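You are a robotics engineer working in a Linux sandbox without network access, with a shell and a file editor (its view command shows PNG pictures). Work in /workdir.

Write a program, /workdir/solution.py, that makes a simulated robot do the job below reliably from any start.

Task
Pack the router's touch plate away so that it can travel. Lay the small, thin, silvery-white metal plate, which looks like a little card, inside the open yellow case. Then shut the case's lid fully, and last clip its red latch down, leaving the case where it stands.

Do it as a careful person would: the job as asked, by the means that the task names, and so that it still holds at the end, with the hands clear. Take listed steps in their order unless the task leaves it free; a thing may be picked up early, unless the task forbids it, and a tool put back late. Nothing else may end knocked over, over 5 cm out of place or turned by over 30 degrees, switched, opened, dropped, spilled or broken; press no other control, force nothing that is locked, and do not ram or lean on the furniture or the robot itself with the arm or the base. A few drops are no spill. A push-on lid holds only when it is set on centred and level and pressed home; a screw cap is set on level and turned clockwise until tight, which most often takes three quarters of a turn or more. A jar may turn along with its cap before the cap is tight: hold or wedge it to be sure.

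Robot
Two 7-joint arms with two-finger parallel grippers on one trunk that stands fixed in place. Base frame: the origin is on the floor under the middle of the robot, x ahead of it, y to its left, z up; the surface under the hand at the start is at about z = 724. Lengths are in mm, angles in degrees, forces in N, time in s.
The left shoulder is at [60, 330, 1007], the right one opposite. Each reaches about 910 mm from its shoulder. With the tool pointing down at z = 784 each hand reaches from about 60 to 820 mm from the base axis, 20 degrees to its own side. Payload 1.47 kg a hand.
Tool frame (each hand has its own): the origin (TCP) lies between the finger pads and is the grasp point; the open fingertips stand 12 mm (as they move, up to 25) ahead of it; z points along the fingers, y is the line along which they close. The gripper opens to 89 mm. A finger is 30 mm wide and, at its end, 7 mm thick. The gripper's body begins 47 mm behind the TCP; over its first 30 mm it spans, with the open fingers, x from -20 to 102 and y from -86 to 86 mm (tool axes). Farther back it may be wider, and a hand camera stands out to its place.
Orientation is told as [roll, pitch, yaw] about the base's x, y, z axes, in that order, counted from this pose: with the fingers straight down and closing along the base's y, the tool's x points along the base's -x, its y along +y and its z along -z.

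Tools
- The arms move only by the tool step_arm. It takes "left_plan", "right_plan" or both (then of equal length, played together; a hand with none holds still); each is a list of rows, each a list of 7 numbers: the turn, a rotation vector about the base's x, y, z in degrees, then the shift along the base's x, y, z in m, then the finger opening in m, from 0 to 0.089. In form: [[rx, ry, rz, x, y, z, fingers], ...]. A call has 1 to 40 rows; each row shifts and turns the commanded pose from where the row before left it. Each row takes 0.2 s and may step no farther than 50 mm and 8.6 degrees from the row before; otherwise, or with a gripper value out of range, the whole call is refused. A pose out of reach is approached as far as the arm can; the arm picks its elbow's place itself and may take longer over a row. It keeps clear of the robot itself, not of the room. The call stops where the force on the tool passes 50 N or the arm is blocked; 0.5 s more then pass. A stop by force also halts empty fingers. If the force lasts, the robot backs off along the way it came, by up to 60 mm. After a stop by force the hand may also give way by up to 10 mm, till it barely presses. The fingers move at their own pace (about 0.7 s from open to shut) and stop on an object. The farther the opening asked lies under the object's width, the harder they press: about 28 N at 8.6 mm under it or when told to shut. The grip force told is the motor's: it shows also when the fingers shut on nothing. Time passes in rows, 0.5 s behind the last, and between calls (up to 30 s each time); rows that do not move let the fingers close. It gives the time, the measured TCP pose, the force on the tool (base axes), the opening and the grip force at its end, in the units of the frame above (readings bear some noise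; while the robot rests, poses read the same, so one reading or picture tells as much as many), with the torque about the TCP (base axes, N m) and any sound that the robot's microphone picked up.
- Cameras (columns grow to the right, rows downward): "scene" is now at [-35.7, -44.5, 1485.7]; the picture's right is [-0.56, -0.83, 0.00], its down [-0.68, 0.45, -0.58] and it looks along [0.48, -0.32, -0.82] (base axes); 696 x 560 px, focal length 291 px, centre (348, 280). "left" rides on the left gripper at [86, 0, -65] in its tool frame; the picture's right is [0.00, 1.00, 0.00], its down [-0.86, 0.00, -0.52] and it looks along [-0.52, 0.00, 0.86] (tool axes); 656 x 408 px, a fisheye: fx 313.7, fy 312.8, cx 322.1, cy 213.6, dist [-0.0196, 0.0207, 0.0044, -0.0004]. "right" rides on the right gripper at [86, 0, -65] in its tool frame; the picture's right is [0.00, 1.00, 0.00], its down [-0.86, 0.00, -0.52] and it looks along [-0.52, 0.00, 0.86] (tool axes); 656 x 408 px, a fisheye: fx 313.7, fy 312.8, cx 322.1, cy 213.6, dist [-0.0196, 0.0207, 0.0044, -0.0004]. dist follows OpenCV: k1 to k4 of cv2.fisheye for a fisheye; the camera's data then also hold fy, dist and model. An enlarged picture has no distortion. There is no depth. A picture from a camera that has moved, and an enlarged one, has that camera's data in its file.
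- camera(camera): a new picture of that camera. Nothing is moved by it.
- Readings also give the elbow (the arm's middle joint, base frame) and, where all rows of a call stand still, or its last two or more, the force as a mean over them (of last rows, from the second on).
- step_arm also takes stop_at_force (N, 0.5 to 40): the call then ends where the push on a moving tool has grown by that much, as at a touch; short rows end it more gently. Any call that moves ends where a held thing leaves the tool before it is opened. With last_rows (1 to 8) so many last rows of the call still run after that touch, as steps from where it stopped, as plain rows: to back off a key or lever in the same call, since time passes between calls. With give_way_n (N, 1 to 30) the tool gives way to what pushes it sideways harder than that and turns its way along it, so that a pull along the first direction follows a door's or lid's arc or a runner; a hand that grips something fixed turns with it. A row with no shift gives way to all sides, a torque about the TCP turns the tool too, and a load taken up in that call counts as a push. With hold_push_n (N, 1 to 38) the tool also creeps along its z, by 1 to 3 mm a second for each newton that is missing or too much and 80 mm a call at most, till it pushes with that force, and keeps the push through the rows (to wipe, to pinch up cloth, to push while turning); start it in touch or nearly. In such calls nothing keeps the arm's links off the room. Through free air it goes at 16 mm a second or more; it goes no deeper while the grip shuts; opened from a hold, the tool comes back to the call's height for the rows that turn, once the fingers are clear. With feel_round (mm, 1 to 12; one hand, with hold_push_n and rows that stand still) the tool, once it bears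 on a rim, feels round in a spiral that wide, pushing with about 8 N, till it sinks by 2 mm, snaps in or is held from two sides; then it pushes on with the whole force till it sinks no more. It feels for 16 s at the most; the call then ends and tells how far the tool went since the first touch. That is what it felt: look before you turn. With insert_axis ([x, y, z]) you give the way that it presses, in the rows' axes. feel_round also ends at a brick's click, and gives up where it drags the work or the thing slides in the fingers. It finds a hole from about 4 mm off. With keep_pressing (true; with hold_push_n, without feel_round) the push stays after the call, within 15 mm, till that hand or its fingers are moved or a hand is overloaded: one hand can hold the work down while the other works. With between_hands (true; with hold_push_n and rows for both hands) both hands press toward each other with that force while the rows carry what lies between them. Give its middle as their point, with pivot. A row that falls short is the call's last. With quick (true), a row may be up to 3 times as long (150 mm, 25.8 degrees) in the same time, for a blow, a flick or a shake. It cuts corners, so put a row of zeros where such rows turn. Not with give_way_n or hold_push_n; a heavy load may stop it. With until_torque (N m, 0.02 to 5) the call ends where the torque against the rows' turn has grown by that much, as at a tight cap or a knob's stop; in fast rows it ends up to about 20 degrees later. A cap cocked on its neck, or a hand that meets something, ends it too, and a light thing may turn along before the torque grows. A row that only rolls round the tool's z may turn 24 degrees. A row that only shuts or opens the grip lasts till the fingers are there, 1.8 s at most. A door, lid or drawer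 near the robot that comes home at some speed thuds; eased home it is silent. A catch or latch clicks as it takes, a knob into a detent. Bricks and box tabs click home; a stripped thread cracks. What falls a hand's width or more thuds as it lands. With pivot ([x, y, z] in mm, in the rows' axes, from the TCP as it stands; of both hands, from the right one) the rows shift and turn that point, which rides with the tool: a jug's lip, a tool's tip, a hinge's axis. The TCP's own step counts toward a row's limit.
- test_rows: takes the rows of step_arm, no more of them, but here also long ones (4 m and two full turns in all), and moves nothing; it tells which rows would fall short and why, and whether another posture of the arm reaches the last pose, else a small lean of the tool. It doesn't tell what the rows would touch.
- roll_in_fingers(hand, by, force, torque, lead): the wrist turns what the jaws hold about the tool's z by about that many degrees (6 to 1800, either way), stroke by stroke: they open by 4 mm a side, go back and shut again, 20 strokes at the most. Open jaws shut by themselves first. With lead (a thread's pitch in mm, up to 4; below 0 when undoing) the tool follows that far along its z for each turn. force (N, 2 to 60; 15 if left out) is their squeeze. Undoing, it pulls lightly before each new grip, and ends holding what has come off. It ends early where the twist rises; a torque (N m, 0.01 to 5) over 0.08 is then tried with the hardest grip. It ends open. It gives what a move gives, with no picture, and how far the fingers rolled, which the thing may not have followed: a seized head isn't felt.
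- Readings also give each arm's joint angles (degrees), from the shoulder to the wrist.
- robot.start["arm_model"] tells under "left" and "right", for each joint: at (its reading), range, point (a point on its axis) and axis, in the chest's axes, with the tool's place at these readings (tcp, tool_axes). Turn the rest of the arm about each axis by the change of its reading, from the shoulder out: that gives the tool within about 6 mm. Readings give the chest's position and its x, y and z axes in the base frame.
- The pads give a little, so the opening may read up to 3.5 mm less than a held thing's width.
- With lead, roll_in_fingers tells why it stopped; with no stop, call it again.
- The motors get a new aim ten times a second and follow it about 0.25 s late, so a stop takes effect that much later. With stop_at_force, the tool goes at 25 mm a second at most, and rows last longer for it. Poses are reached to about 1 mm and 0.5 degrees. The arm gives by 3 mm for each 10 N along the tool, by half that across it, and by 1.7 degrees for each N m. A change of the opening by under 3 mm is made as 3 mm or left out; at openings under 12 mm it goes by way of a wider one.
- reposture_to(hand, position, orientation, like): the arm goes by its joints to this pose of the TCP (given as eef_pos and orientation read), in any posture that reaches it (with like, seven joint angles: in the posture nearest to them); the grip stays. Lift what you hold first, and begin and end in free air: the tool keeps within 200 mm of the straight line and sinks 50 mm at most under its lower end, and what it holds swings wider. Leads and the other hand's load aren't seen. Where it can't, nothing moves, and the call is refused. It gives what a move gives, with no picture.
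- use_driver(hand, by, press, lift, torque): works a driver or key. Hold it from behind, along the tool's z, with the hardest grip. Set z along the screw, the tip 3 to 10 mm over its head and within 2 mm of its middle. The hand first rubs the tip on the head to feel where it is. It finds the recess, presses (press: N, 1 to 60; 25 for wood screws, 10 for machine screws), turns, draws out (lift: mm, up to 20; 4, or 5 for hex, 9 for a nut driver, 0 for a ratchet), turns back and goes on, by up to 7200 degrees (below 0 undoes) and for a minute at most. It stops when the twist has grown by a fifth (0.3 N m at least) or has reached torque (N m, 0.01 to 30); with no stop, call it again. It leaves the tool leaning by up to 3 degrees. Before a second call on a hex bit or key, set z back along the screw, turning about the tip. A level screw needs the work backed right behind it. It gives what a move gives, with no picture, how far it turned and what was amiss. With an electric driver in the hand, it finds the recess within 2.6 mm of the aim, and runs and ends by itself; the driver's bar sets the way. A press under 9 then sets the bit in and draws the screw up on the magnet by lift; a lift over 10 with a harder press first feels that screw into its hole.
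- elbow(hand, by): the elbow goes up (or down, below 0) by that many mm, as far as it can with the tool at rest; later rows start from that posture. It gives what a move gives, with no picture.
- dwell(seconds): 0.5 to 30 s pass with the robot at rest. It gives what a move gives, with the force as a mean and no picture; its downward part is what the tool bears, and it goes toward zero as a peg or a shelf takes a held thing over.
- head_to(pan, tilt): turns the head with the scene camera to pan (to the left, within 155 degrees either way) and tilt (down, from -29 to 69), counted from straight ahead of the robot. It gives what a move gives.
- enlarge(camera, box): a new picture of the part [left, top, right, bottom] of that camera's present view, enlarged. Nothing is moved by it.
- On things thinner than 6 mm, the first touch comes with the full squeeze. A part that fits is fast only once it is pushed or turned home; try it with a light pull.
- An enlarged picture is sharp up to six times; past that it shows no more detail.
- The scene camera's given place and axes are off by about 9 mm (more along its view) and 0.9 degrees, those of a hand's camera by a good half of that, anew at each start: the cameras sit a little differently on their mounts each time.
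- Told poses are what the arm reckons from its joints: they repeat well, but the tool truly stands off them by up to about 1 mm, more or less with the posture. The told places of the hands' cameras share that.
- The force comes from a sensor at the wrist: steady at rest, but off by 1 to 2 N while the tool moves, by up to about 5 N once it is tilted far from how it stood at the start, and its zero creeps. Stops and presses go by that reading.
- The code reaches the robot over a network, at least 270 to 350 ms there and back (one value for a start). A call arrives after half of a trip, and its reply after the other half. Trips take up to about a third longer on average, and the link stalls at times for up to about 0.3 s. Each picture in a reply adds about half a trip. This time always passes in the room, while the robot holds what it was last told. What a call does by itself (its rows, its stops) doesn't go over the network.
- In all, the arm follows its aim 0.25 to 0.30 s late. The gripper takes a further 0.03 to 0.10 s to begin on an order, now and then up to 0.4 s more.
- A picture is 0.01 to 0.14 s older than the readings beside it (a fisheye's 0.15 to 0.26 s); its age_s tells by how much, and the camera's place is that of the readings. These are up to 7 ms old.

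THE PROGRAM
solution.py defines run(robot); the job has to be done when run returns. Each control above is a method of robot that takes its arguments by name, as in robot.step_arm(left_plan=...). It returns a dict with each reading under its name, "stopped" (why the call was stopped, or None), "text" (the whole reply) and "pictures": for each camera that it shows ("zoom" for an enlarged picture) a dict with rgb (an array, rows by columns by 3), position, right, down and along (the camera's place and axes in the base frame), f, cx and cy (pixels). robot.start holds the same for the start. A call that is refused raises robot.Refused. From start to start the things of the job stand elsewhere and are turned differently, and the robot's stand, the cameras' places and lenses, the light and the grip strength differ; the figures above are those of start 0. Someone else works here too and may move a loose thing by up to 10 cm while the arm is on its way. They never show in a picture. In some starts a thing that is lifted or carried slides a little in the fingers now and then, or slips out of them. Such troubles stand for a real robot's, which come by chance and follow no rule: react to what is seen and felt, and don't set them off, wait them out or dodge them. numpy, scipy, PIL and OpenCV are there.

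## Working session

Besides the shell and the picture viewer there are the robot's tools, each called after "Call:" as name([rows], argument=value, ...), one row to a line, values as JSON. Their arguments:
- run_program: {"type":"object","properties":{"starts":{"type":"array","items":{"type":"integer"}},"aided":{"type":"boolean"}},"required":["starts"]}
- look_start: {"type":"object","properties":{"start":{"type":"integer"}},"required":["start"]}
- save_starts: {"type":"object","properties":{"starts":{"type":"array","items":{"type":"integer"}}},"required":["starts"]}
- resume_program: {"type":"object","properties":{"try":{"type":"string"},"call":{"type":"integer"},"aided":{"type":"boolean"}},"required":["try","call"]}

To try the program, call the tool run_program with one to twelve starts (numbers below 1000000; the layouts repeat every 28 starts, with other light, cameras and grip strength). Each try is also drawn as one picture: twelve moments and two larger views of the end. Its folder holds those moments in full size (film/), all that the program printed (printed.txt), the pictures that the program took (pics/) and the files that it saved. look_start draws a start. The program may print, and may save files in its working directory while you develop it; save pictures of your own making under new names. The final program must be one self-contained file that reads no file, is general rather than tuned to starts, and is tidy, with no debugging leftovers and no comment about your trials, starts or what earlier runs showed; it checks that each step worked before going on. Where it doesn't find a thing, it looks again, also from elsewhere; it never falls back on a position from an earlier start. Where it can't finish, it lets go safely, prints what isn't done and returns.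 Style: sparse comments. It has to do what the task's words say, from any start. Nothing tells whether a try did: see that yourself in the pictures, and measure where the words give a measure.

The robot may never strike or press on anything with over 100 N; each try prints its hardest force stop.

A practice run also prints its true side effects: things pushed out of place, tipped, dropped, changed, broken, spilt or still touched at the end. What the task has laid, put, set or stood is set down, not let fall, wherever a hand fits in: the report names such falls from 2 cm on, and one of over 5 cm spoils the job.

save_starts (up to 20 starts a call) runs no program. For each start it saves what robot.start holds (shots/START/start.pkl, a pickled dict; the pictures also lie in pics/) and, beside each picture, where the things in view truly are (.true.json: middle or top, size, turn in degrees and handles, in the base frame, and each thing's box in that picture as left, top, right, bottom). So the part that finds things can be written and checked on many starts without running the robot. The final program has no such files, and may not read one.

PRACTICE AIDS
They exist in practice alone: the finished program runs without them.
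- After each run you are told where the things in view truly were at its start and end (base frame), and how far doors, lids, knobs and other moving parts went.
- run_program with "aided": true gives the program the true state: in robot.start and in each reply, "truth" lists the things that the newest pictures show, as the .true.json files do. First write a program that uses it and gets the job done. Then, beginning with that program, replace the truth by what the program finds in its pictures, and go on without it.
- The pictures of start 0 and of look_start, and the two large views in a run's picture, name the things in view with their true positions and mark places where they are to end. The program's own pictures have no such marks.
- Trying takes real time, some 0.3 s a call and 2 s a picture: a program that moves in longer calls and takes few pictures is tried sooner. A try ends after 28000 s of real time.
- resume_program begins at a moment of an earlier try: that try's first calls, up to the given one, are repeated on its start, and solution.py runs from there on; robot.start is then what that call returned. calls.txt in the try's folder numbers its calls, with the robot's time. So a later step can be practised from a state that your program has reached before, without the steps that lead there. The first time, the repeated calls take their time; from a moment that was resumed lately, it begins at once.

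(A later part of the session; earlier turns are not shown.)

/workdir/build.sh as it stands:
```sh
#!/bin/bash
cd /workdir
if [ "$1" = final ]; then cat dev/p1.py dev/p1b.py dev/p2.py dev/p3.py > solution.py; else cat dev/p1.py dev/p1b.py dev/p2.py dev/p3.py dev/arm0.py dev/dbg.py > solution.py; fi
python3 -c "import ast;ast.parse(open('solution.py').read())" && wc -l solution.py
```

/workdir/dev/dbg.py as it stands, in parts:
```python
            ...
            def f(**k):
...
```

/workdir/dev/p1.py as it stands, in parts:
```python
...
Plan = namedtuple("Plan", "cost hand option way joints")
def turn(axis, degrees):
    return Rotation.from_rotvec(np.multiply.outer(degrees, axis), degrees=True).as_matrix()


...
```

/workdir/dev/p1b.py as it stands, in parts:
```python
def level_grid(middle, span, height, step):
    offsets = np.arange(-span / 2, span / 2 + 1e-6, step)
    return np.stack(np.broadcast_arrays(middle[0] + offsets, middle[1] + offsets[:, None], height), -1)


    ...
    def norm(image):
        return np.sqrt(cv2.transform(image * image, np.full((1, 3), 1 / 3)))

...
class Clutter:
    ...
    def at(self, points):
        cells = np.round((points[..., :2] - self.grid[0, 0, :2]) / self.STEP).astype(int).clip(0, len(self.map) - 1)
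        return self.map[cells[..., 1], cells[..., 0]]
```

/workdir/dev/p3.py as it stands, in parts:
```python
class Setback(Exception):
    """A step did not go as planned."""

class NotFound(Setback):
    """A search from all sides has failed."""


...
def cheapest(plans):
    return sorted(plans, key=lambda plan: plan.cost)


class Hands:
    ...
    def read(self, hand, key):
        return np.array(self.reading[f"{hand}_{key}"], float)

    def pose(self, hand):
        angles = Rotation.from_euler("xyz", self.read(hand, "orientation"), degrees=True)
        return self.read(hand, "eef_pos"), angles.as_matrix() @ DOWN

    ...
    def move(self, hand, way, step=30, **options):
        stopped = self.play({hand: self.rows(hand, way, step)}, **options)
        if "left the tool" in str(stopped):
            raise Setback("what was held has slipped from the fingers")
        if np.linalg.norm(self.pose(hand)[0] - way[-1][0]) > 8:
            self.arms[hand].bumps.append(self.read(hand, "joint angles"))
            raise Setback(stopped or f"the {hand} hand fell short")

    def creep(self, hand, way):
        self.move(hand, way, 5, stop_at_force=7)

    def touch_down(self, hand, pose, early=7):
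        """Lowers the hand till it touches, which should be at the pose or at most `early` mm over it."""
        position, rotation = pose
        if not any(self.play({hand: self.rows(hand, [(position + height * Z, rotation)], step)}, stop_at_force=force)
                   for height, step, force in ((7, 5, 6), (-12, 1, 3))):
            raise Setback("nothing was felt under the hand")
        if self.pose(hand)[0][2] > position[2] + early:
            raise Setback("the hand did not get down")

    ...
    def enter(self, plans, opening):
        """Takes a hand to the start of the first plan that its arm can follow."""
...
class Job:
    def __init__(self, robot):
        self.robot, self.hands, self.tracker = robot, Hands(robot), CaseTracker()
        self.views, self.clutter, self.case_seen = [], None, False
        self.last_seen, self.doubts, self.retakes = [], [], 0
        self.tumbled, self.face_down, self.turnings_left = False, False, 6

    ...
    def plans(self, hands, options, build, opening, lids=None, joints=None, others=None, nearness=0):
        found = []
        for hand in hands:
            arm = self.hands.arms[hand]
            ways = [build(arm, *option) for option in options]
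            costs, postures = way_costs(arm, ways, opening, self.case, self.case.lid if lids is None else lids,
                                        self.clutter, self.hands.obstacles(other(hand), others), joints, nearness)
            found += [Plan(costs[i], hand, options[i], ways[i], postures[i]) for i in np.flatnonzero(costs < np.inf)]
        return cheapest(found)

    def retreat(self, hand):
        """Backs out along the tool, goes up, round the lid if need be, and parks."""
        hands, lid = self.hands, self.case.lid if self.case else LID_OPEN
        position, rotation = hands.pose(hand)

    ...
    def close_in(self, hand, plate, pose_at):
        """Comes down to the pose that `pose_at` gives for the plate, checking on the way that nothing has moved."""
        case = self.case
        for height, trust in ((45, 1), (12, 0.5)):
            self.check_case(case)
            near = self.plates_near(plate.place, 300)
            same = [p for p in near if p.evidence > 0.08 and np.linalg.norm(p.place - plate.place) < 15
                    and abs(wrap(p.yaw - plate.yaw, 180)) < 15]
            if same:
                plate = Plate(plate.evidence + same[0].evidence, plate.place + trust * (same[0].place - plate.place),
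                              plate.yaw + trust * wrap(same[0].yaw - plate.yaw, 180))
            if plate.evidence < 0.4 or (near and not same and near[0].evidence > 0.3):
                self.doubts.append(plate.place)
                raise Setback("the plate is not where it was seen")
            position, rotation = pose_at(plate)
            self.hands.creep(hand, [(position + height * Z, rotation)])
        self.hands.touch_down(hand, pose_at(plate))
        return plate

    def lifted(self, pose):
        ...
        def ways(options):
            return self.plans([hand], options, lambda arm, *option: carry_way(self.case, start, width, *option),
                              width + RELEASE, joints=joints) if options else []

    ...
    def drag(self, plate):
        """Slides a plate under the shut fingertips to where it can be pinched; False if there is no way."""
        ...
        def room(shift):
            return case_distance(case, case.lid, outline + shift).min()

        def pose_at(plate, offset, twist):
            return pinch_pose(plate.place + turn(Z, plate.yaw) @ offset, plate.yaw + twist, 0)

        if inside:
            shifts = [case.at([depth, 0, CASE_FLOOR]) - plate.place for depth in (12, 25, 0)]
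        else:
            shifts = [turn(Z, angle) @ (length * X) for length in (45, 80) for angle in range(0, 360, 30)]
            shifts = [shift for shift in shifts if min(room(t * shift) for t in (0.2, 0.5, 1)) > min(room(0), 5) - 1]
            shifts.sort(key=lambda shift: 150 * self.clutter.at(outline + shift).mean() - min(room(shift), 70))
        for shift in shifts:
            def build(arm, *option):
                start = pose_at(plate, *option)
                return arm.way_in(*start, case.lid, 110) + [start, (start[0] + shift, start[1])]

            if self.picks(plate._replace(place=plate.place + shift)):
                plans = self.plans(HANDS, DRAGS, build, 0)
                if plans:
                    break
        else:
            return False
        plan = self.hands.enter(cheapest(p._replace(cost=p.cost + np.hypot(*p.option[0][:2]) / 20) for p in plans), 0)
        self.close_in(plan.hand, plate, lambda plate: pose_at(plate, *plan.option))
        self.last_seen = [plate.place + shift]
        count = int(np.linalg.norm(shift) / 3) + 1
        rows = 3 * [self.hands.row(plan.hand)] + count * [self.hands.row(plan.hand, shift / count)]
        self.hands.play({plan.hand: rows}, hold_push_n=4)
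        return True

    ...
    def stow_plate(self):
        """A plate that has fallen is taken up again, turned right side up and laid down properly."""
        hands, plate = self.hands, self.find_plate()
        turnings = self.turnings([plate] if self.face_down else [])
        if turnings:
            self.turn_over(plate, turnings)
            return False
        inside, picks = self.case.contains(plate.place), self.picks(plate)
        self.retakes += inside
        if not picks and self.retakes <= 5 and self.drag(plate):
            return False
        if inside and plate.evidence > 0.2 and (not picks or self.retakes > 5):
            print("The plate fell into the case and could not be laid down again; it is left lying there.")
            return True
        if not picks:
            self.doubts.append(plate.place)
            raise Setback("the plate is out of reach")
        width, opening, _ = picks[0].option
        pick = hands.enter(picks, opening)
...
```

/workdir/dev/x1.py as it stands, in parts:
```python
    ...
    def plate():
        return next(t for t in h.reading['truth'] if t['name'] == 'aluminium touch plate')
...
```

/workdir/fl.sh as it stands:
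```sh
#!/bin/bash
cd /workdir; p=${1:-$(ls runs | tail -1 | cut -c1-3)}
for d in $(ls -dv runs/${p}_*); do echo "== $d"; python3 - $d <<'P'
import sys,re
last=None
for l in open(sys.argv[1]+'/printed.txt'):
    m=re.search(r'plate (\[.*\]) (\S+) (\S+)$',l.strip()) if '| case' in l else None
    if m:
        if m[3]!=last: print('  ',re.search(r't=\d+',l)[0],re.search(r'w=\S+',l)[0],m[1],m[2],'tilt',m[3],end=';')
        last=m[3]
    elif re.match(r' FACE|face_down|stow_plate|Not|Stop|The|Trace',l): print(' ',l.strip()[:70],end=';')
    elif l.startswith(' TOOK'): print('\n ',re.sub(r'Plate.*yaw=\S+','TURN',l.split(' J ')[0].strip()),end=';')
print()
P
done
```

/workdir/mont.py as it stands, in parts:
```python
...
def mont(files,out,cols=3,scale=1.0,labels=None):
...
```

```bash
cd /workdir; ./fl.sh 030 | cut -c1-900; echo; grep -v -E '^ (LOOK)' runs/030_start77/printed.txt | sed 's/| case.*plate/| plate/; s/ J=\[[^]]*\]//' | cut -c1-210 | sed -n 1,110p
```

```text
== runs/030_start68
   t=8 w=88.8 [276.0, 66.0, 725.0] 111.0 tilt 0;
  TOOK left (25.0, 44, 0);
  TOOK right (-1, 90, 15);
  TOOK right (0, 40, 12);
  TOOK left (0, 15, 0);
  TOOK right (0, 8, -10);
== runs/030_start69
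   t=8 w=88.9 [449.0, -133.0, 725.0] -14.0 tilt 0;
  TOOK right (25.0, 44, 180);   t=92 w=24.9 [615.0, -173.0, 735.0] -22.0 tilt 1;   t=94 w=24.9 [616.0, -173.0, 730.0] -22.0 tilt 0;
  TOOK right (1, 90, 15);
  TOOK right (180, 30, -24);   t=181 w=14.1 [619.0, -167.0, 730.0] -23.0 tilt 1;   t=189 w=14.1 [619.0, -167.0, 729.0] -25.0 tilt 0;
  TOOK right (0, 25, 10);
  TOOK left (0, 8, 10);
== runs/030_start70
   t=8 w=88.8 [408.0, 85.0, 725.0] -179.0 tilt 0;
  TOOK right (25.0, 44, 0);  stow_plate: what was held has slipped from the fingers;
  TOOK right (25.0, 44, 0);  FACE 6.53;  FACE 21.22;
  TOOK right (-1, 270, 15);
  TOOK right (0, 30, 0);
  TOOK left (0, 8, 10);
  TOOK right (0, 8, 0);
== runs/030_start71
   t=7 w=89.0 [358.0, 38.0, 725.0] 144.0 tilt 0;
  TOOK left (25.0, 44, 0);
  TOOK right (1, 270, 15);
  TOOK right (0, 50, -12);
  TOOK left (0, 8, 10);
  TOOK right (0, 15, 0);
== runs/030_start72
   t=7 w=88.8 [423.0, -46.0, 725.0] 15.0 tilt 0;
  TOOK right (25.0, 44, 0);
  TOOK right (1, 90, 15);
  TOOK right (180, 40, -12);
  TOOK right (0, 15, 10);
  TOOK left (0, 8, 10);
== runs/030_start73
   t=8 w=88.9 [331.0, 208.0, 725.0] 34.0 tilt 0;
  TOOK left (25.0, 44, 0);
  TOOK right (-1, 90, 30);
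  TOOK left (0, 60, 24);
  TOOK left (0, 8, -10);
  TOOK right (0, 8, 20);
  TOOK left (0, 8, -10);
== runs/030_start74
   t=8 w=88.8 [325.0, 227.0, 725.0] -136.0 tilt 0;
  TOOK left (25.0, 44, 180);  stow_plate: what was held has slipped from the fingers;
  TOOK left (25.0, 44, 180);  FACE 11.89;  FACE 13.48;
  TOOK right (-1, 90, 15);
  TOOK right (180, 10, 24);
  TOOK right (0, 25, 20);
  TOOK left (0, 15, 0);
== runs/030_start75
   t=8 w=88.9 [307.0, 72.0, 725.0] -5.0 tilt 0;
  TOOK right (25.0, 44, 0);  stow_plate: the plate is not where it was seen;
  TOOK right (25.0, 44, 0);
  TOOK right (-1, 270, 15);
  TOOK right (0, 10, 0);
  TOOK left (0, 25, 10);
  TOOK right (0, 8, 0);
== runs/030_start76
   t=7 w=89.0 [292.0, -186.0, 725.0] 73.0 tilt 0;
  TOOK left (25.0, 44, 180);
  TOOK right (1, 90, 15);
  TOOK right (0, 50, 12);
  TOOK right (30, 25, -10);
  TOOK left (0, 8, 0);
== runs/030_start77
   t=8 w=88.7 [390.0, 217.0, 725.0] 138.0 tilt 0;
  TOOK right (25.0, 44, 180);  stow_plate: what was held has slipped from the fingers;
  TOOK left (25.0, 44, 180);  stow_plate: stopped in row 3 (left hand): the force on the tool change;
  TOOK left (25.0, 44, 180);  stow_plate: stopped in row 3 (left hand): the force on the tool change;
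  TOOK left (25.0, 44, 180);  stow_plate: stopped in row 3 (left hand): the force on the tool change;
  TOOK left (25.0, 44, 180);  stow_plate: stopped in row 3 (left hand): the force on the tool change;
  TOOK left (25.0, 44, 180);  stow_plate: stopped in row 3 (left hand): the force on the tool change;
  TOOK left (25.0, 44, 180);  stow_plate: stopped in row 3 (left hand): the force on the tool change;
  TOOK left (25.0, 44, 180);  stow_plate: stopped in row 3 (left hand): the force on the tool change;
  TOOK left (25.0, 44, 180);  stow_plate: stopped in row 3 (left hand): the force on the tool change;
  TOOK left (25.0, 44, 180);  stow_plate: stopped in row 3 (left hand): the force on the tool change;
  TOOK left (25.0, 44, 180);  stow_plate: stopped in row 3 (left hand): the force on the tool change;
  TOOK left (25.0, 44, 180);  stow_plate: stopped in row 3 (left hand): the force on the tool change;
  TOOK left (25.0, 44, 180);  stow_plate: stopped in row 3 (left hand): the force on the tool change;
  TOOK left (25.0, 44, 180);  stow_plate: stopped in row 3 (left hand): the force on the tool change;
  TOOK left (25.0, 44, 180);  stow_plate: stopped in row 3 (left hand): the force on the tool change;
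  TOOK left (25.0, 44, 180);  stow_plate: stopped in row 3 (left hand): the force on the tool change;
  TOOK left (25.0, 44, 180);  stow_plate: stopped in row 3 (left hand): the force on the tool change;
  TOOK left (25.0, 44, 180);  stow_plate: stopped in row 3 (left hand): the force on the tool change;
  TOOK left (25.0, 44, 180);  stow_plate: stopped in row 3 (left hand): the force on the tool change;
  TOOK left (25.0, 44, 180);  stow_plate: stopped in row 3 (left hand): the force on the tool change;  Not done: the plate is not in the case; the lid is not shut; the latch;
== runs/030_start1003
   t=8 w=88.9 [342.0, 47.0, 725.0] -88.0 tilt 0;
  TOOK left (25.0, 44, 0);
  TOOK right (-1, 270, 15);
  TOOK right (180, 30, 12);
  TOOK left (0, 25, -10);
  TOOK right (0, 8, 0);
== runs/030_start1007
   t=9 w=88.8 [348.0, -108.0, 725.0] -96.0 tilt 0;
  TOOK right (60.0, 76.0, 270);
  TOOK right (1, 90, 15);
  TOOK right (0, 50, 0);
  TOOK right (0, 25, 0);
  TOOK left (0, 15, 0);

   t=8 repo l p=[215.8, 485.9, 1074.3] F=[0.1, 0.1, 0.1] w=88.7   | plate [390.0, 217.0, 725.0] 138.0 0
   t=13 repo r p=[214.9, -485.3, 1074.2] F=[-0.1, 0.1, 0.2] w=88.7   
 PLATES [(0.52, [393.0, 216.6], 137), (0.14, [521.0, 184.0], 80), (0.09, [685.0, 510.0], 176)] ([390.0, 217.0, 725.0], 138.0, 0)
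 PLANS 4 [(42.8, 'r', (25.0, 44, 180)), (42.8, 'l', (25.0, 44, 180)), (46.0, 'l', (25.0, 44, 0))]
   t=46 repo r p=[173.7, -141.8, 1074.3] F=[-0.3, -0.2, 0.3] w=88.7   
   t=51 step r p=[393.2, 216.0, 856.9] F=[-0.3, 0.0, 0.5] w=44.5   | plate [390.0, 217.0, 725.0] 138.0 0
 TOOK right (25.0, 44, 180) J [59, 39, 0, 79, 0, 61, -79]
 PLATES [(1.13, [390.3, 216.8], 136), (0.1, [510.0, 165.6], 0), (0.09, [471.0, 132.6], 28)] ([390.0, 217.0, 725.0], 138.0, 0)
   t=61 step r p=[390.0, 217.9, 792.3] F=[-0.2, -0.2, 0.4] w=44.5   
 PLATES [(0.63, [390.3, 216.8], 136), (0.06, [484.8, 147.8], 80), (0.06, [499.8, 96.8], 80)] ([390.0, 217.0, 725.0], 138.0, 0)
   t=70 step r p=[389.9, 216.5, 759.2] F=[-0.3, 0.0, 0.4] w=44.5   
   t=72 step r p=[390.6, 216.3, 753.6] F=[-0.3, 0.2, 0.3] w=44.5   
   t=74 step r p=[390.6, 216.6, 748.1] F=[-0.3, 0.2, 1.0] w=44.5 STOP stopped in row  the force on the tool changed by as much as   
   t=77 step r p=[390.4, 216.2, 749.5] F=[0.0, -0.1, 3.3] w=24.8   | plate [390.0, 217.0, 726.0] 136.0 0
   t=81 step r p=[390.5, 216.7, 821.6] F=[-0.1, 0.0, 0.1] w=24.8   | plate [390.0, 217.0, 798.0] 136.0 0
   t=83 step r p=[432.6, 180.6, 821.2] F=[-0.1, 0.3, 0.0] w=24.8   | plate [432.0, 181.0, 797.0] 136.0 0
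   t=90 step r p=[446.2, 130.2, 820.4] F=[0.0, 0.2, 0.1] w=9.5 STOP stopped in row : the held thing left the tool; the commanded  | plate [447.0, 137.0, 725.0] 103.0 0
   t=91 step r p=[446.4, 130.2, 820.8] F=[-0.3, 0.0, 0.3] w=35.7   
stow_plate: what was held has slipped from the fingers
   t=93 step r p=[446.3, 130.6, 890.1] F=[-0.3, 0.0, 0.1] w=35.7   
   t=98 step r p=[200.6, -162.2, 1074.2] F=[-0.1, 0.1, 0.2] w=35.7   
   t=101 repo r p=[215.6, -485.8, 1074.1] F=[-0.2, -0.2, 0.4] w=35.7   
   t=103 step r p=[215.6, -485.8, 1074.0] F=[-0.3, 0.1, 0.3] w=88.7   
 PLATES [(0.25, [447.0, 140.0], 104), (0.16, [515.0, 188.0], 76), (0.12, [685.0, 510.0], 176)] ([447.0, 137.0, 725.0], 103.0, 0)
   t=123 repo l p=[255.5, 228.8, 1074.5] F=[-0.1, 0.1, 0.2] w=88.7   
   t=125 step l p=[447.5, 130.4, 1073.7] F=[-0.1, -0.1, 0.1] w=88.7   
   t=131 step l p=[447.1, 130.5, 1073.3] F=[0.2, -0.2, 0.1] w=88.7   
   t=134 step l p=[254.7, 229.9, 1073.6] F=[-0.3, 0.1, -0.1] w=88.7   
   t=136 repo l p=[215.4, 486.1, 1074.2] F=[0.0, -0.2, 0.3] w=88.7   
 PLATES [(0.38, [447.0, 137.2], 104), (0.16, [515.0, 188.0], 76), (0.12, [685.0, 510.0], 176)] ([447.0, 137.0, 725.0], 103.0, 0)
 PLANS 2 [(40.7, 'l', (25.0, 44, 180)), (46.3, 'l', (25.0, 44, 0))]
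   t=145 repo l p=[257.1, 231.5, 1074.3] F=[0.2, -0.1, -0.1] w=88.7   
   t=150 step l p=[447.0, 137.8, 857.6] F=[-0.1, -0.2, 0.4] w=44.5   
 TOOK left (25.0, 44, 180) J [26, 2, 0, 134, 0, 44, 130]
 PLATES [(0.54, [447.1, 135.7], 104), (0.14, [391.5, 24.7], 84), (0.13, [516.0, 183.7], 76)] ([447.0, 137.0, 725.0], 103.0, 0)
   t=158 step l p=[446.7, 135.0, 792.7] F=[-0.3, -0.1, 0.7] w=44.5   
 PLATES [(0.16, [567.1, 72.7], 0), (0.11, [390.1, 23.2], 84), (0.07, [445.6, 137.2], 104)] ([447.0, 137.0, 725.0], 103.0, 0)
   t=165 step l p=[447.2, 135.0, 792.5] F=[-0.7, -0.4, 1.2] w=44.5 STOP stopped in row the force on the tool changed by as much as w  
stow_plate: stopped in row 3 (left hand): the force on the tool changed by as much as was asked; the commanded pose now lies on the row's line, as far along as the tool got
   t=167 step l p=[445.6, 135.0, 862.6] F=[0.1, -0.3, 0.1] w=44.5   
   t=171 step l p=[269.0, 260.6, 1073.4] F=[0.2, -0.2, 0.3] w=44.5   
   t=173 repo l p=[215.8, 485.7, 1074.1] F=[0.0, -0.2, 0.0] w=44.5   
   t=175 step l p=[215.9, 485.6, 1074.0] F=[0.1, -0.2, 0.0] w=88.7   
 PLATES [(0.24, [447.0, 136.0], 108), (0.17, [515.0, 182.0], 76), (0.09, [681.0, 510.0], 176)] ([447.0, 137.0, 725.0], 103.0, 0)
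   t=193 repo l p=[255.8, 228.8, 1074.4] F=[0.1, -0.5, -0.1] w=88.7   
   t=196 step l p=[446.4, 130.1, 1073.0] F=[0.1, -0.3, -0.3] w=88.7   
   t=202 step l p=[445.7, 130.3, 1072.9] F=[-0.5, -0.2, -0.2] w=88.7   
   t=204 step l p=[255.2, 228.4, 1073.2] F=[-0.2, -0.1, 0.0] w=88.7   
   t=207 repo l p=[215.8, 485.8, 1074.4] F=[-0.1, 0.0, 0.1] w=88.7   
 PLATES [(0.36, [447.0, 136.0], 105), (0.17, [515.0, 182.0], 76), (0.09, [681.0, 510.0], 176)] ([447.0, 137.0, 725.0], 103.0, 0)
 PLANS 2 [(121.6, 'l', (25.0, 44, 180)), (127.8, 'l', (25.0, 44, 0))]
   t=217 repo l p=[256.8, 231.5, 1074.3] F=[0.0, -0.2, -0.7] w=88.7   
   t=221 step l p=[447.1, 136.4, 857.0] F=[0.0, -0.4, 0.0] w=43.5   
 TOOK left (25.0, 44, 180) J [27, 2, 0, 134, 0, 44, 132]
 PLATES [(0.54, [447.0, 136.0], 104), (0.15, [514.5, 184.0], 76), (0.14, [390.0, 23.5], 84)] ([447.0, 137.0, 725.0], 103.0, 0)
   t=231 step l p=[446.7, 136.3, 793.6] F=[-0.2, -0.2, -0.2] w=43.5   
 PLATES [(0.15, [567.0, 71.5], 0), (0.11, [391.5, 25.0], 84), (0.09, [516.0, 182.5], 76)] ([447.0, 137.0, 725.0], 103.0, 0)
   t=238 step l p=[447.7, 136.1, 792.8] F=[-0.2, -0.1, 0.6] w=43.5 STOP stopped in row the force on the tool changed by as much as w  
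stow_plate: stopped in row 3 (left hand): the force on the tool changed by as much as was asked; the commanded pose now lies on the row's line, as far along as the tool got
   t=240 step l p=[446.4, 135.8, 862.1] F=[-0.2, -0.6, -0.3] w=43.5   
   t=244 step l p=[269.2, 261.0, 1073.9] F=[-0.1, -0.5, -0.3] w=43.5   
   t=246 repo l p=[215.2, 485.6, 1074.1] F=[0.0, -0.1, -0.4] w=43.5   
   t=248 step l p=[215.4, 485.4, 1074.0] F=[0.0, -0.3, -0.1] w=88.7   
 PLATES [(0.25, [447.0, 136.0], 104), (0.16, [515.0, 182.0], 76), (0.09, [683.0, 510.0], 176)] ([447.0, 137.0, 725.0], 103.0, 0)
   t=262 repo l p=[255.6, 228.6, 1074.0] F=[0.0, -0.3, -0.1] w=88.7   
   t=265 step l p=[447.1, 130.7, 1074.6] F=[-0.1, -0.1, 0.3] w=88.7   
   t=269 step l p=[446.7, 131.0, 1073.9] F=[0.0, -0.2, -0.2] w=88.7   
   t=272 step l p=[267.5, 257.2, 1073.4] F=[0.1, 0.2, -0.2] w=88.7   
   t=274 repo l p=[215.6, 486.0, 1073.6] F=[0.0, -0.3, 0.0] w=88.7   
 PLATES [(0.42, [447.0, 136.0], 104), (0.16, [515.0, 182.0], 76), (0.09, [683.0, 510.0], 176)] ([447.0, 137.0, 725.0], 103.0, 0)
 PLANS 2 [(202.5, 'l', (25.0, 44, 180)), (208.2, 'l', (25.0, 44, 0))]
   t=283 repo l p=[256.7, 230.7, 1073.7] F=[-0.2, -0.3, -0.1] w=88.7   
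   t=287 step l p=[447.6, 136.6, 858.2] F=[0.1, -0.4, 0.2] w=44.5   
 TOOK left (25.0, 44, 180) J [27, 2, 0, 134, 0, 44, 131]
 PLATES [(0.5, [447.0, 136.0], 104), (0.18, [558.6, 114.2], 8), (0.15, [514.5, 184.0], 76)] ([447.0, 137.0, 725.0], 103.0, 0)
   t=296 step l p=[447.1, 136.7, 792.9] F=[-0.6, -0.1, 1.7] w=43.9   
 PLATES [(0.15, [567.0, 71.5], 0), (0.09, [391.5, 25.0], 84), (0.07, [559.5, 137.5], 8)] ([447.0, 137.0, 725.0], 103.0, 0)
   t=305 step l p=[447.6, 137.1, 792.6] F=[-0.5, -0.6, 1.2] w=43.9 STOP stopped in row the force on the tool changed by as much as w  
stow_plate: stopped in row 3 (left hand): the force on the tool changed by as much as was asked; the commanded pose now lies on the row's line, as far along as the tool got
   t=307 step l p=[446.2, 136.9, 861.5] F=[0.2, -0.4, -0.1] w=44.5   
   t=311 step l p=[269.8, 262.3, 1074.1] F=[-0.4, -0.6, 0.0] w=44.5   
   t=313 repo l p=[215.2, 486.3, 1074.1] F=[-0.3, -0.1, 0.2] w=44.5   
   t=315 step l p=[215.5, 486.0, 1074.3] F=[-0.3, -0.2, 0.2] w=88.7   
 PLATES [(0.27, [447.0, 136.0], 104), (0.16, [515.0, 182.0], 76), (0.07, [491.0, 166.0], 112)] ([447.0, 137.0, 725.0], 103.0, 0)
 PLANS 2 [(283.9, 'l', (25.0, 44, 180)), (288.9, 'l', (25.0, 44, 0))]
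   t=332 repo l p=[257.1, 231.2, 1074.3] F=[-0.1, -0.3, 0.1] w=88.7   
   t=337 step l p=[446.7, 136.2, 857.5] F=[-0.6, -0.4, 0.3] w=43.9   
 TOOK left (25.0, 44, 180) J [27, 2, 0, 134, 0, 44, 131]
 PLATES [(0.53, [447.0, 136.0], 104), (0.18, [558.4, 113.5], 8), (0.15, [514.5, 182.5], 76)] ([447.0, 137.0, 725.0], 103.0, 0)
   t=346 step l p=[446.5, 136.2, 792.8] F=[-0.5, 0.0, 1.8] w=43.9   
 PLATES [(0.16, [567.0, 73.0], 0), (0.11, [390.0, 23.5], 84), (0.1, [514.5, 182.5], 76)] ([447.0, 137.0, 725.0], 103.0, 0)
   t=352 step l p=[446.4, 136.5, 792.2] F=[-1.4, 0.3, 2.4] w=43.9 STOP stopped in row the force on the tool changed by as much as w  
stow_plate: stopped in row 3 (left hand): the force on the tool changed by as much as was asked; the commanded pose now lies on the row's line, as far along as the tool got
   t=354 step l p=[445.7, 136.2, 862.3] F=[-0.3, -0.2, 0.0] w=43.9   
   t=358 step l p=[268.8, 261.6, 1073.5] F=[-0.8, -0.5, 0.2] w=43.9   
   t=360 repo l p=[215.4, 486.1, 1073.6] F=[-0.3, -0.7, 0.2] w=43.9   
   t=362 step l p=[215.7, 485.8, 1073.6] F=[-0.5, -0.6, -0.1] w=88.4   
 PLATES [(0.27, [447.0, 136.0], 104), (0.16, [515.0, 182.0], 76), (0.1, [681.0, 510.0], 176)] ([447.0, 137.0, 725.0], 103.0, 0)
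 PLANS 2 [(364.1, 'l', (25.0, 44, 180)), (369.1, 'l', (25.0, 44, 0))]
   t=380 repo l p=[256.9, 230.6, 1074.3] F=[-0.3, 0.0, -0.1] w=88.4   
   t=384 step l p=[446.9, 137.1, 857.4] F=[-0.2, -0.7, 0.2] w=43.9   
 TOOK left (25.0, 44, 180) J [27, 2, 0, 134, 0, 44, 131]
 PLATES [(0.5, [447.0, 136.0], 104), (0.15, [514.5, 182.5], 76), (0.13, [567.0, 73.0], 0)] ([447.0, 137.0, 725.0], 103.0, 0)
   t=393 step l p=[447.1, 136.2, 793.7] F=[-0.4, -0.3, 0.1] w=43.9   
 PLATES [(0.16, [567.0, 73.0], 0), (0.12, [390.0, 23.5], 84), (0.07, [559.5, 137.5], 8)] ([447.0, 137.0, 725.0], 103.0, 0)
   t=401 step l p=[447.5, 136.0, 792.9] F=[-0.5, -0.2, -0.1] w=43.9 STOP stopped in row the force on the tool changed by as much as w  
stow_plate: stopped in row 3 (left hand): the force on the tool changed by as much as was asked; the commanded pose now lies on the row's line, as far along as the tool got
   t=403 step l p=[446.4, 134.9, 861.9] F=[-0.1, -0.6, -0.4] w=43.9   
   t=407 step l p=[269.0, 261.1, 1074.2] F=[-0.3, -0.5, -0.2] w=43.9   
   t=409 repo l p=[215.5, 485.6, 1074.2] F=[-0.3, -0.3, 0.1] w=43.9   
```

View /workdir/runs/030_start77/film.png

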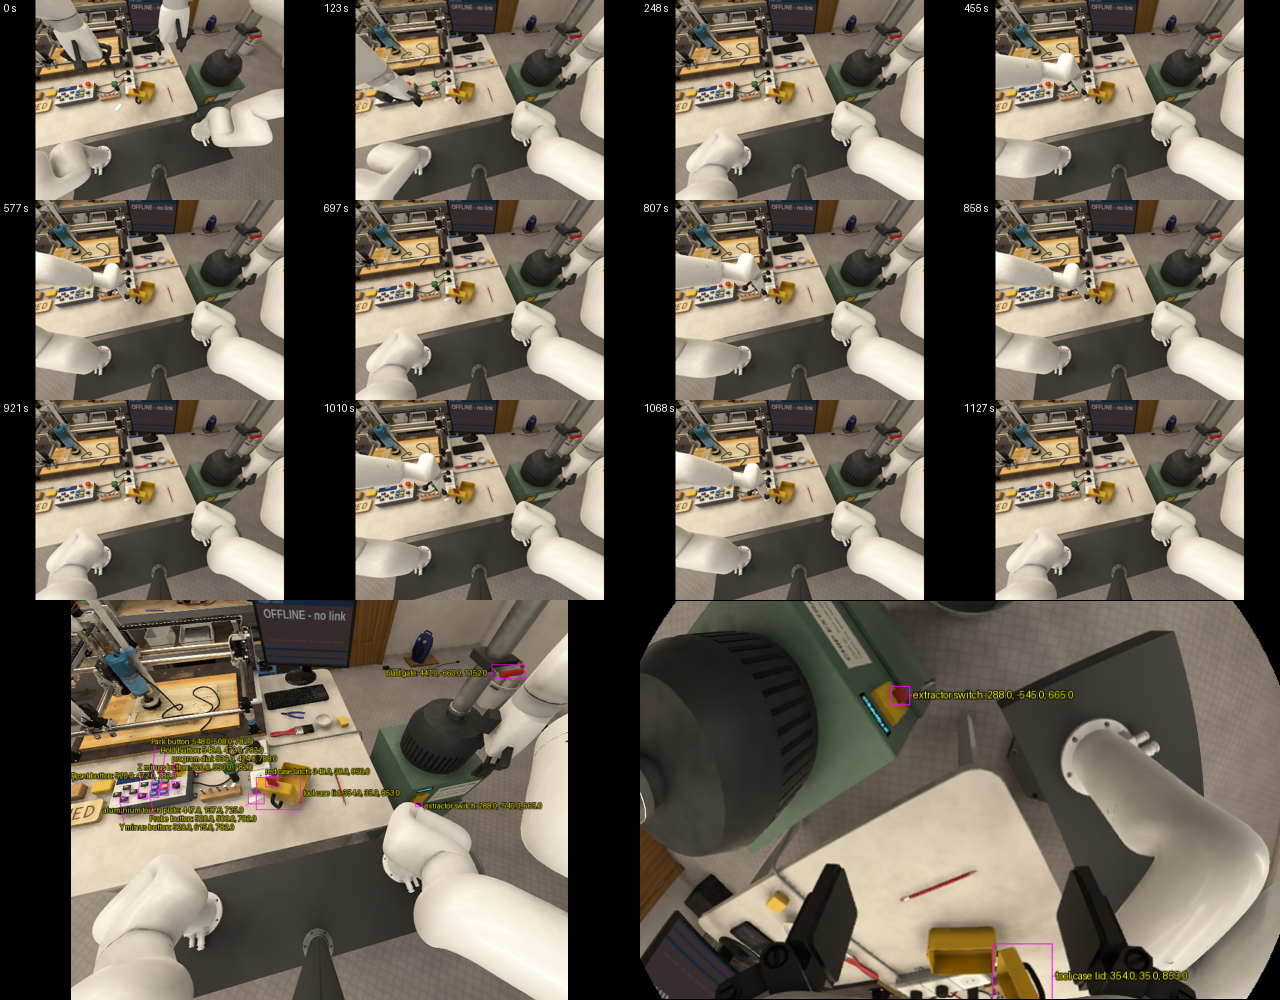

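```bash
cd /workdir; ls runs/030_start77/pics | grep png | sed -n 18,40p | tr '\n' ' '; sed -n 30,56p runs/030_start77/calls.txt | cut -c1-140; cat mont.py; cat dev/t_in.py | head -40; sed -n 1,30p dev/viz.py
```

```text
044_right.png 048_scene.png 049_left.png 050_right.png 059_scene.png 060_left.png 061_right.png 064_scene.png 065_left.png 066_right.png 073_scene.png 074_left.png 075_right.png 079_scene.png 080_left.png 081_right.png 090_scene.png 091_left.png 092_right.png 094_scene.png 095_left.png 096_right.png 103_scene.png 30 101.3 s reposture_to
31 102.9 s step_arm
32 103.2 s camera
33 103.7 s camera
34 104.1 s camera
35 122.9 s reposture_to
36 125.4 s step_arm
37 125.7 s camera
38 126.1 s camera
39 126.5 s camera
40 131.1 s step_arm
41 133.9 s step_arm
42 136.4 s reposture_to
43 145.4 s reposture_to
44 145.7 s test_rows
45 149.5 s step_arm
46 149.8 s camera
47 150.2 s camera
48 150.7 s camera
49 157.8 s step_arm
50 158.1 s camera
51 158.6 s camera
52 159.0 s camera
53 165.1 s step_arm
54 167.1 s step_arm
55 170.9 s step_arm
56 173.2 s reposture_to
import sys,cv2,numpy as np
def mont(files,out,cols=3,scale=1.0,labels=None):
    ims=[cv2.imread(f) if isinstance(f,str) else f for f in files]
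    h=max(i.shape[0] for i in ims); w=max(i.shape[1] for i in ims)
    rows=(len(ims)+cols-1)//cols
    M=np.zeros((rows*h,cols*w,3),np.uint8)
    for k,i in enumerate(ims):
        i=i.copy()
        if labels: cv2.putText(i,str(labels[k]),(5,20),0,0.7,(0,255,0),2)
        M[(k//cols)*h:(k//cols)*h+i.shape[0],(k%cols)*w:(k%cols)*w+i.shape[1]]=i
    if scale!=1: M=cv2.resize(M,None,fx=scale,fy=scale,interpolation=cv2.INTER_AREA)
    cv2.imwrite(out,M)
if __name__=='__main__':
    mont(sys.argv[4:],sys.argv[1],int(sys.argv[2]),float(sys.argv[3]),[f.split('/')[-1][:14] if 'shots' not in f else f.split('/')[1] for f in sys.argv[4:]])
import sys,os
sys.argv=sys.argv[:1]+sys.argv[1:]
exec(open('/workdir/dev/t_plan.py').read().split('def go(s)')[0])
def setup(s):
    st,th=viz.shot(s); T=th['yellow case']
    r=Rb(); r.start=dict(st); job=Job(r); H=job.hands
    job.clutter=Clutter([View(c,st['pictures'][c]) for c in CAMERAS])
    for h,arm in H.arms.items():
        place = arm.shoulder * [1, 1, 0] + turn(Z, 45 * arm.side) @ [GATE_RADIUS, 0, TRAVEL_HEIGHT]
        H.reading[h+'_joint angles']=arm.upright(place[None],(turn(Z, -60 * arm.side) @ DOWN)[None])[0]
    job.tracker.case=Case(*T['top'][:2],T['yaw'],105)
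    return job
if __name__=='__main__':
    job=setup(9); case=job.case
    for loc in ((18,30),(12,0),(25,0),(0,0),(18,15)):
        pl=Plate(1,case.at([*loc,4]),90)
        for width,opening,turns in PINCHES:
            def build(arm, twist):
                grip = pinch_pose(pl.place, pl.yaw + twist, opening)
                return arm.way_in(*grip, case.lid, 110) + [grip]
            print(loc,width,[(p.hand,p.option,round(p.cost)) for p in job.plans(HANDS,[(t,) for t in turns],build,opening)],len(job.picks(pl,width,opening,turns)))
    pl=Plate(1,case.at([18,30,4]),90)
    def pose_at(plate, offset, twist): return pinch_pose(plate.place + turn(Z, plate.yaw) @ offset, plate.yaw + twist, 0)
    for d in (12,25,0):
        shift=case.at([d,0,4])-pl.place
        def build(arm,*option):
            position, rotation = pose_at(pl, *option)
            return arm.way_in(position, rotation, case.lid, 110) + [(position, rotation), (position + shift, rotation)]
        print(d,[(p.hand,p.option,round(p.cost)) for p in job.plans(HANDS,DRAGS,build,0)][:5])
import numpy as np, cv2, pickle, json
from scipy.spatial.transform import Rotation as Rot
def project(pic,P):
    d=np.asarray(P,float)-pic['position']
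    x,y,z=d@np.array(pic['right']),d@np.array(pic['down']),d@np.array(pic['along'])
    if pic.get('model')=='fisheye':
        r=np.hypot(x,y); th=np.arctan2(r,z); k=pic['dist']; t2=th*th
        s=th*(1+t2*(k[0]+t2*(k[1]+t2*(k[2]+t2*k[3]))))/np.maximum(r,1e-9)
        return np.stack([pic['cx']+pic['f']*x*s,pic['cy']+pic['fy']*y*s],-1)
    z=np.maximum(z,1e-6)
    return np.stack([pic['cx']+pic['f']*x/z,pic['cy']+pic['f']*y/z],-1)
def plane(pic,o,e1,e2,r1,r2,k=3,grid=20):
    a=np.arange(r1[0],r1[1],1/k); b=np.arange(r2[1],r2[0],-1/k)
    P=o+a[None,:,None]*e1+b[:,None,None]*e2
    uv=project(pic,P).astype(np.float32)
    im=cv2.remap(pic['rgb'][...,::-1].copy(),uv[...,0],uv[...,1],cv2.INTER_CUBIC)
    if grid:
        ov=im.copy()
        for x in range(int(np.ceil(r1[0]/grid))*grid,r1[1],grid):
            c=int((x-r1[0])*k); cv2.line(ov,(c,0),(c,im.shape[0]),(255,255,0),1); cv2.putText(im,str(x),(c+1,12),0,0.4,(255,0,0),1);cv2.putText(ov,str(x),(c+1,12),0,0.4,(255,0,0),1)
        for y in range(int(np.ceil(r2[0]/grid))*grid,r2[1],grid):
            c=int((r2[1]-y)*k); cv2.line(ov,(0,c),(im.shape[1],c),(255,255,0),1); cv2.putText(im,str(y),(1,c-1),0,0.4,(255,0,0),1);cv2.putText(ov,str(y),(1,c-1),0,0.4,(255,0,0),1)
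        im=cv2.addWeighted(im,0.65,ov,0.35,0)
    return im
def loadpic(png):
    p=json.load(open(png[:-4]+'.json')); p={k:(np.array(v) if isinstance(v,list) else v) for k,v in p.items()}
    p['rgb']=cv2.imread(png)[...,::-1].copy(); return p
def frame(C,yaw):
    u=np.array([np.cos(np.radians(yaw)),np.sin(np.radians(yaw)),0]); return np.array(C,float),u,np.cross([0,0,1],u),np.array([0,0,1.])
def shot(s):
```

```bash
cd /workdir; P=runs/030_start77/pics; ls $P | grep png | sed -n 8,22p | tr '\n' ' '; python3 - <<'E'
import cv2,glob,sys
sys.path.insert(0,'.')
from mont import mont
P='runs/030_start77/pics/'
fs=sorted(glob.glob(P+'*.png'))
print([f.split('/')[-1] for f in fs[:30]])
E
grep -E "^ (LOOK)" runs/030_start77/printed.txt | sed -n 1,12p;  grep -E "t=(158|165|167|296|305|352) " runs/030_start77/printed.txt | cut -c1-250
```

```text
014_left.png 015_right.png 018_scene.png 019_left.png 020_right.png 031_scene.png 032_left.png 033_right.png 042_scene.png 043_left.png 044_right.png 048_scene.png 049_left.png 050_right.png 059_scene.png ['000_left.png', '000_right.png', '000_scene.png', '005_scene.png', '006_left.png', '007_right.png', '013_scene.png', '014_left.png', '015_right.png', '018_scene.png', '019_left.png', '020_right.png', '031_scene.png', '032_left.png', '033_right.png', '042_scene.png', '043_left.png', '044_right.png', '048_scene.png', '049_left.png', '050_right.png', '059_scene.png', '060_left.png', '061_right.png', '064_scene.png', '065_left.png', '066_right.png', '073_scene.png', '074_left.png', '075_right.png']
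 LOOK True [472.9 -20.1 333.1 105.4 723.5] sd [2.7 2.5 0.4 0.5] err [4.9 3.9 0.1 0.4] 16.6s
 LOOK True [470.7 -24.1 332.6 105.3 723.6] sd [1.6 1.6 0.3 0.4] err [ 2.7 -0.1 -0.4  0.3] 16.0s
 LOOK True [468.2 -22.9 332.5 105.  723.3] sd [1.  1.4 0.3 0.4] err [ 0.2  1.1 -0.5  0. ] 14.3s
 LOOK True [468.1 -22.9 332.5 105.  723.2] sd [1.  1.4 0.3 0.4] err [ 0.1  1.1 -0.5 -0. ] 10.2s
 LOOK True [467.6 -22.4 332.5 105.  724.4] sd [0.9 1.3 0.3 0.4] err [-0.4  1.6 -0.5 -0. ] 3.0s
 LOOK True [467.7 -22.5 332.5 105.  724.4] sd [0.9 1.2 0.3 0.4] err [-0.3  1.5 -0.5 -0. ] 2.2s
 LOOK True [468.8 -25.3 332.7 105.  724.4] sd [0.6 0.6 0.2 0.3] err [ 0.8 -1.3 -0.3 -0. ] 6.8s
 LOOK True [468.7 -24.7 332.7 105.1 724.4] sd [0.5 0.5 0.2 0.3] err [ 0.7 -0.7 -0.3  0.1] 2.5s
 LOOK True [468.7 -24.7 332.7 105.1 724.4] sd [0.5 0.5 0.2 0.3] err [ 0.7 -0.7 -0.3  0.1] 6.9s
 LOOK True [468.8 -24.7 332.7 105.1 724.4] sd [0.6 0.6 0.2 0.3] err [ 0.8 -0.7 -0.3  0.1] 2.8s
 LOOK True [468.7 -25.  332.7 105.1 724.4] sd [0.5 0.4 0.2 0.3] err [ 0.7 -1.  -0.3  0.1] 9.5s
 LOOK True [468.7 -24.8 332.7 105.2 724.4] sd [0.4 0.4 0.2 0.3] err [ 0.7 -0.8 -0.3  0.2] 3.3s
   t=158 step l p=[446.7, 135.0, 792.7] F=[-0.3, -0.1, 0.7] w=44.5 J=[20, 11, 6, 136, -2, 33, 132]   
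   t=165 step l p=[447.2, 135.0, 792.5] F=[-0.7, -0.4, 1.2] w=44.5 J=[20, 11, 6, 136, -2, 32, 132] STOP stopped in row the force on the tool changed by as much as w  
   t=167 step l p=[445.6, 135.0, 862.6] F=[0.1, -0.3, 0.1] w=44.5 J=[20, 1, 7, 134, 0, 44, 131]   
   t=296 step l p=[447.1, 136.7, 792.9] F=[-0.6, -0.1, 1.7] w=43.9 J=[20, 11, 6, 137, -2, 32, 132]   
   t=305 step l p=[447.6, 137.1, 792.6] F=[-0.5, -0.6, 1.2] w=43.9 J=[20, 11, 6, 137, -2, 32, 132] STOP stopped in row the force on the tool changed by as much as w  
   t=352 step l p=[446.4, 136.5, 792.2] F=[-1.4, 0.3, 2.4] w=43.9 J=[20, 11, 6, 137, -2, 32, 132] STOP stopped in row the force on the tool changed by as much as w  
```

```bash
cd /workdir; python3 - <<'E'
import cv2,sys
sys.path.insert(0,'.')
from mont import mont
P='runs/030_start77/pics/'
sc=cv2.imread(P+'064_scene.png')
crop=cv2.resize(sc[170:340,150:423],(656,408),interpolation=cv2.INTER_CUBIC)
mont([P+'043_left.png',P+'060_left.png',P+'065_left.png',crop],'tmp/a.png',2,1.0,['043','060','065','064 scene'])
E
```

```text
(no output)
```

View /workdir/tmp/a.png

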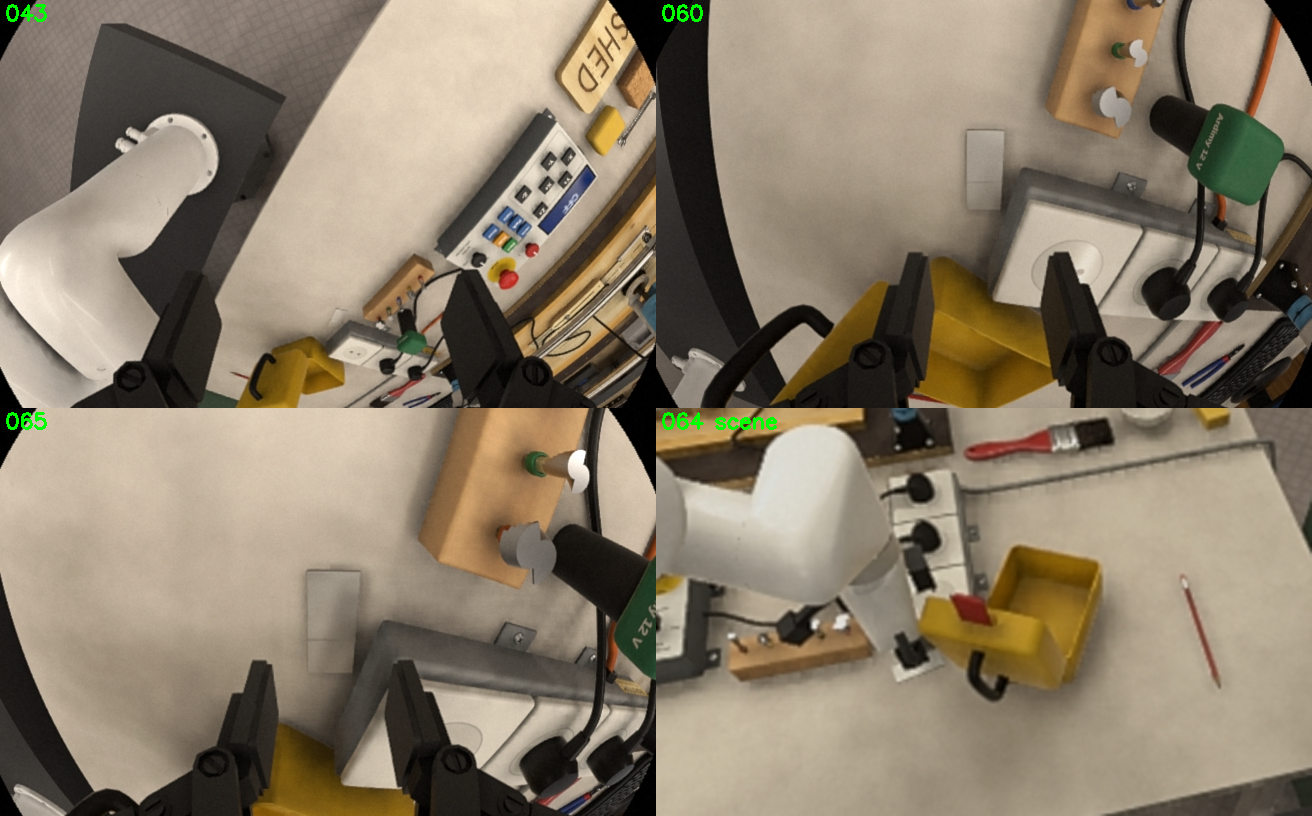

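```bash
cd /workdir; cp -r dev tmp/dev_before_block; python3 - <<'E'
p='dev/p3.py'; s=open(p).read()
def rep(a,b):
    global s
    assert s.count(a)==1,(s.count(a),a)
    s=s.replace(a,b)
rep('''class NotFound(Setback):''','''class Blocked(Setback):
    """A hand did not get to where it was sent."""


class NotFound(Setback):''')
rep('''raise Setback(stopped or f"the {hand} hand fell short")''','''raise Blocked(f"the {hand} hand " + ("has met something" if stopped else "fell short"))''')
rep('''raise Setback("the hand did not get down")''','''raise Blocked("the hand did not get down")''')
rep('''self.last_seen, self.doubts, self.retakes = [], [], 0''','''self.last_seen, self.doubts, self.blocked, self.retakes = [], [], [], 0''')
rep('''            found += [Plan(costs[i], hand, options[i], ways[i], postures[i]) for i in np.flatnonzero(costs < np.inf)]
        return cheapest(found)
''','''            found += [Plan(costs[i], hand, options[i], ways[i], postures[i]) for i in np.flatnonzero(costs < np.inf)]
        return cheapest(plan for plan in found if not any(self.was_blocked(*pose, opening) for pose in plan.way))

    def was_blocked(self, position, rotation, opening):
        return any(width == opening and np.linalg.norm(place - position) < 10 and np.vdot(axes, rotation) > 2.5
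                   for place, axes, width in self.blocked)
''')
rep('''            position, rotation = pose_at(plate)
            self.hands.creep(hand, [(position + height * Z, rotation)])
        self.hands.touch_down(hand, pose_at(plate))
        return plate
''','''            self.descend(hand, pose_at(plate), height)
        self.descend(hand, pose_at(plate))
        return plate

    def descend(self, hand, pose, height=0):
        try:
            if height:
                self.hands.creep(hand, [(pose[0] + height * Z, pose[1])])
            else:
                self.hands.touch_down(hand, pose)
        except Blocked:
            self.blocked.append((*pose, self.hands.opening[hand]))
            raise
''')
rep('''            shifts.sort(key=lambda shift: 150 * self.clutter.at(outline + shift).mean() - min(room(shift), 70))
''','''            around = level_grid(plate.place, 110, 0, 10)
            shifts.sort(key=lambda shift: 200 * self.clutter.at(around + shift).mean() - min(room(shift), 70))
''')
rep('''        plan = self.hands.enter(cheapest(p._replace(cost=p.cost + np.hypot(*p.option[0][:2]) / 20) for p in plans), 0)
''','''        lead = 0 * X if inside else shift @ turn(Z, plate.yaw) / np.linalg.norm(shift)
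        plans = [p._replace(cost=p.cost + np.linalg.norm(p.option[0]) / 20 - lead @ p.option[0] / 4) for p in plans]
        plan = self.hands.enter(cheapest(plans), 0)
''')
rep('''        if not picks and self.retakes <= 5 and self.drag(plate):
''','''        hemmed_in = any(np.linalg.norm((place - plate.place)[:2]) < 25 for place, *_ in self.blocked)
        if (hemmed_in or not picks) and self.retakes <= 5 and self.drag(plate):
''')
open(p,'w').write(s)
E
./build.sh; awk 'length>120 {print FILENAME": "FNR": "length}' dev/p[123]*.py; sed -n 24,33p runs/030_start77/calls.txt
```

```text
1235 solution.py
24 83.5 s camera
25 83.9 s camera
26 89.8 s step_arm
27 91.2 s step_arm
28 93.2 s step_arm
29 98.2 s step_arm
30 101.3 s reposture_to
31 102.9 s step_arm
32 103.2 s camera
33 103.7 s camera
```

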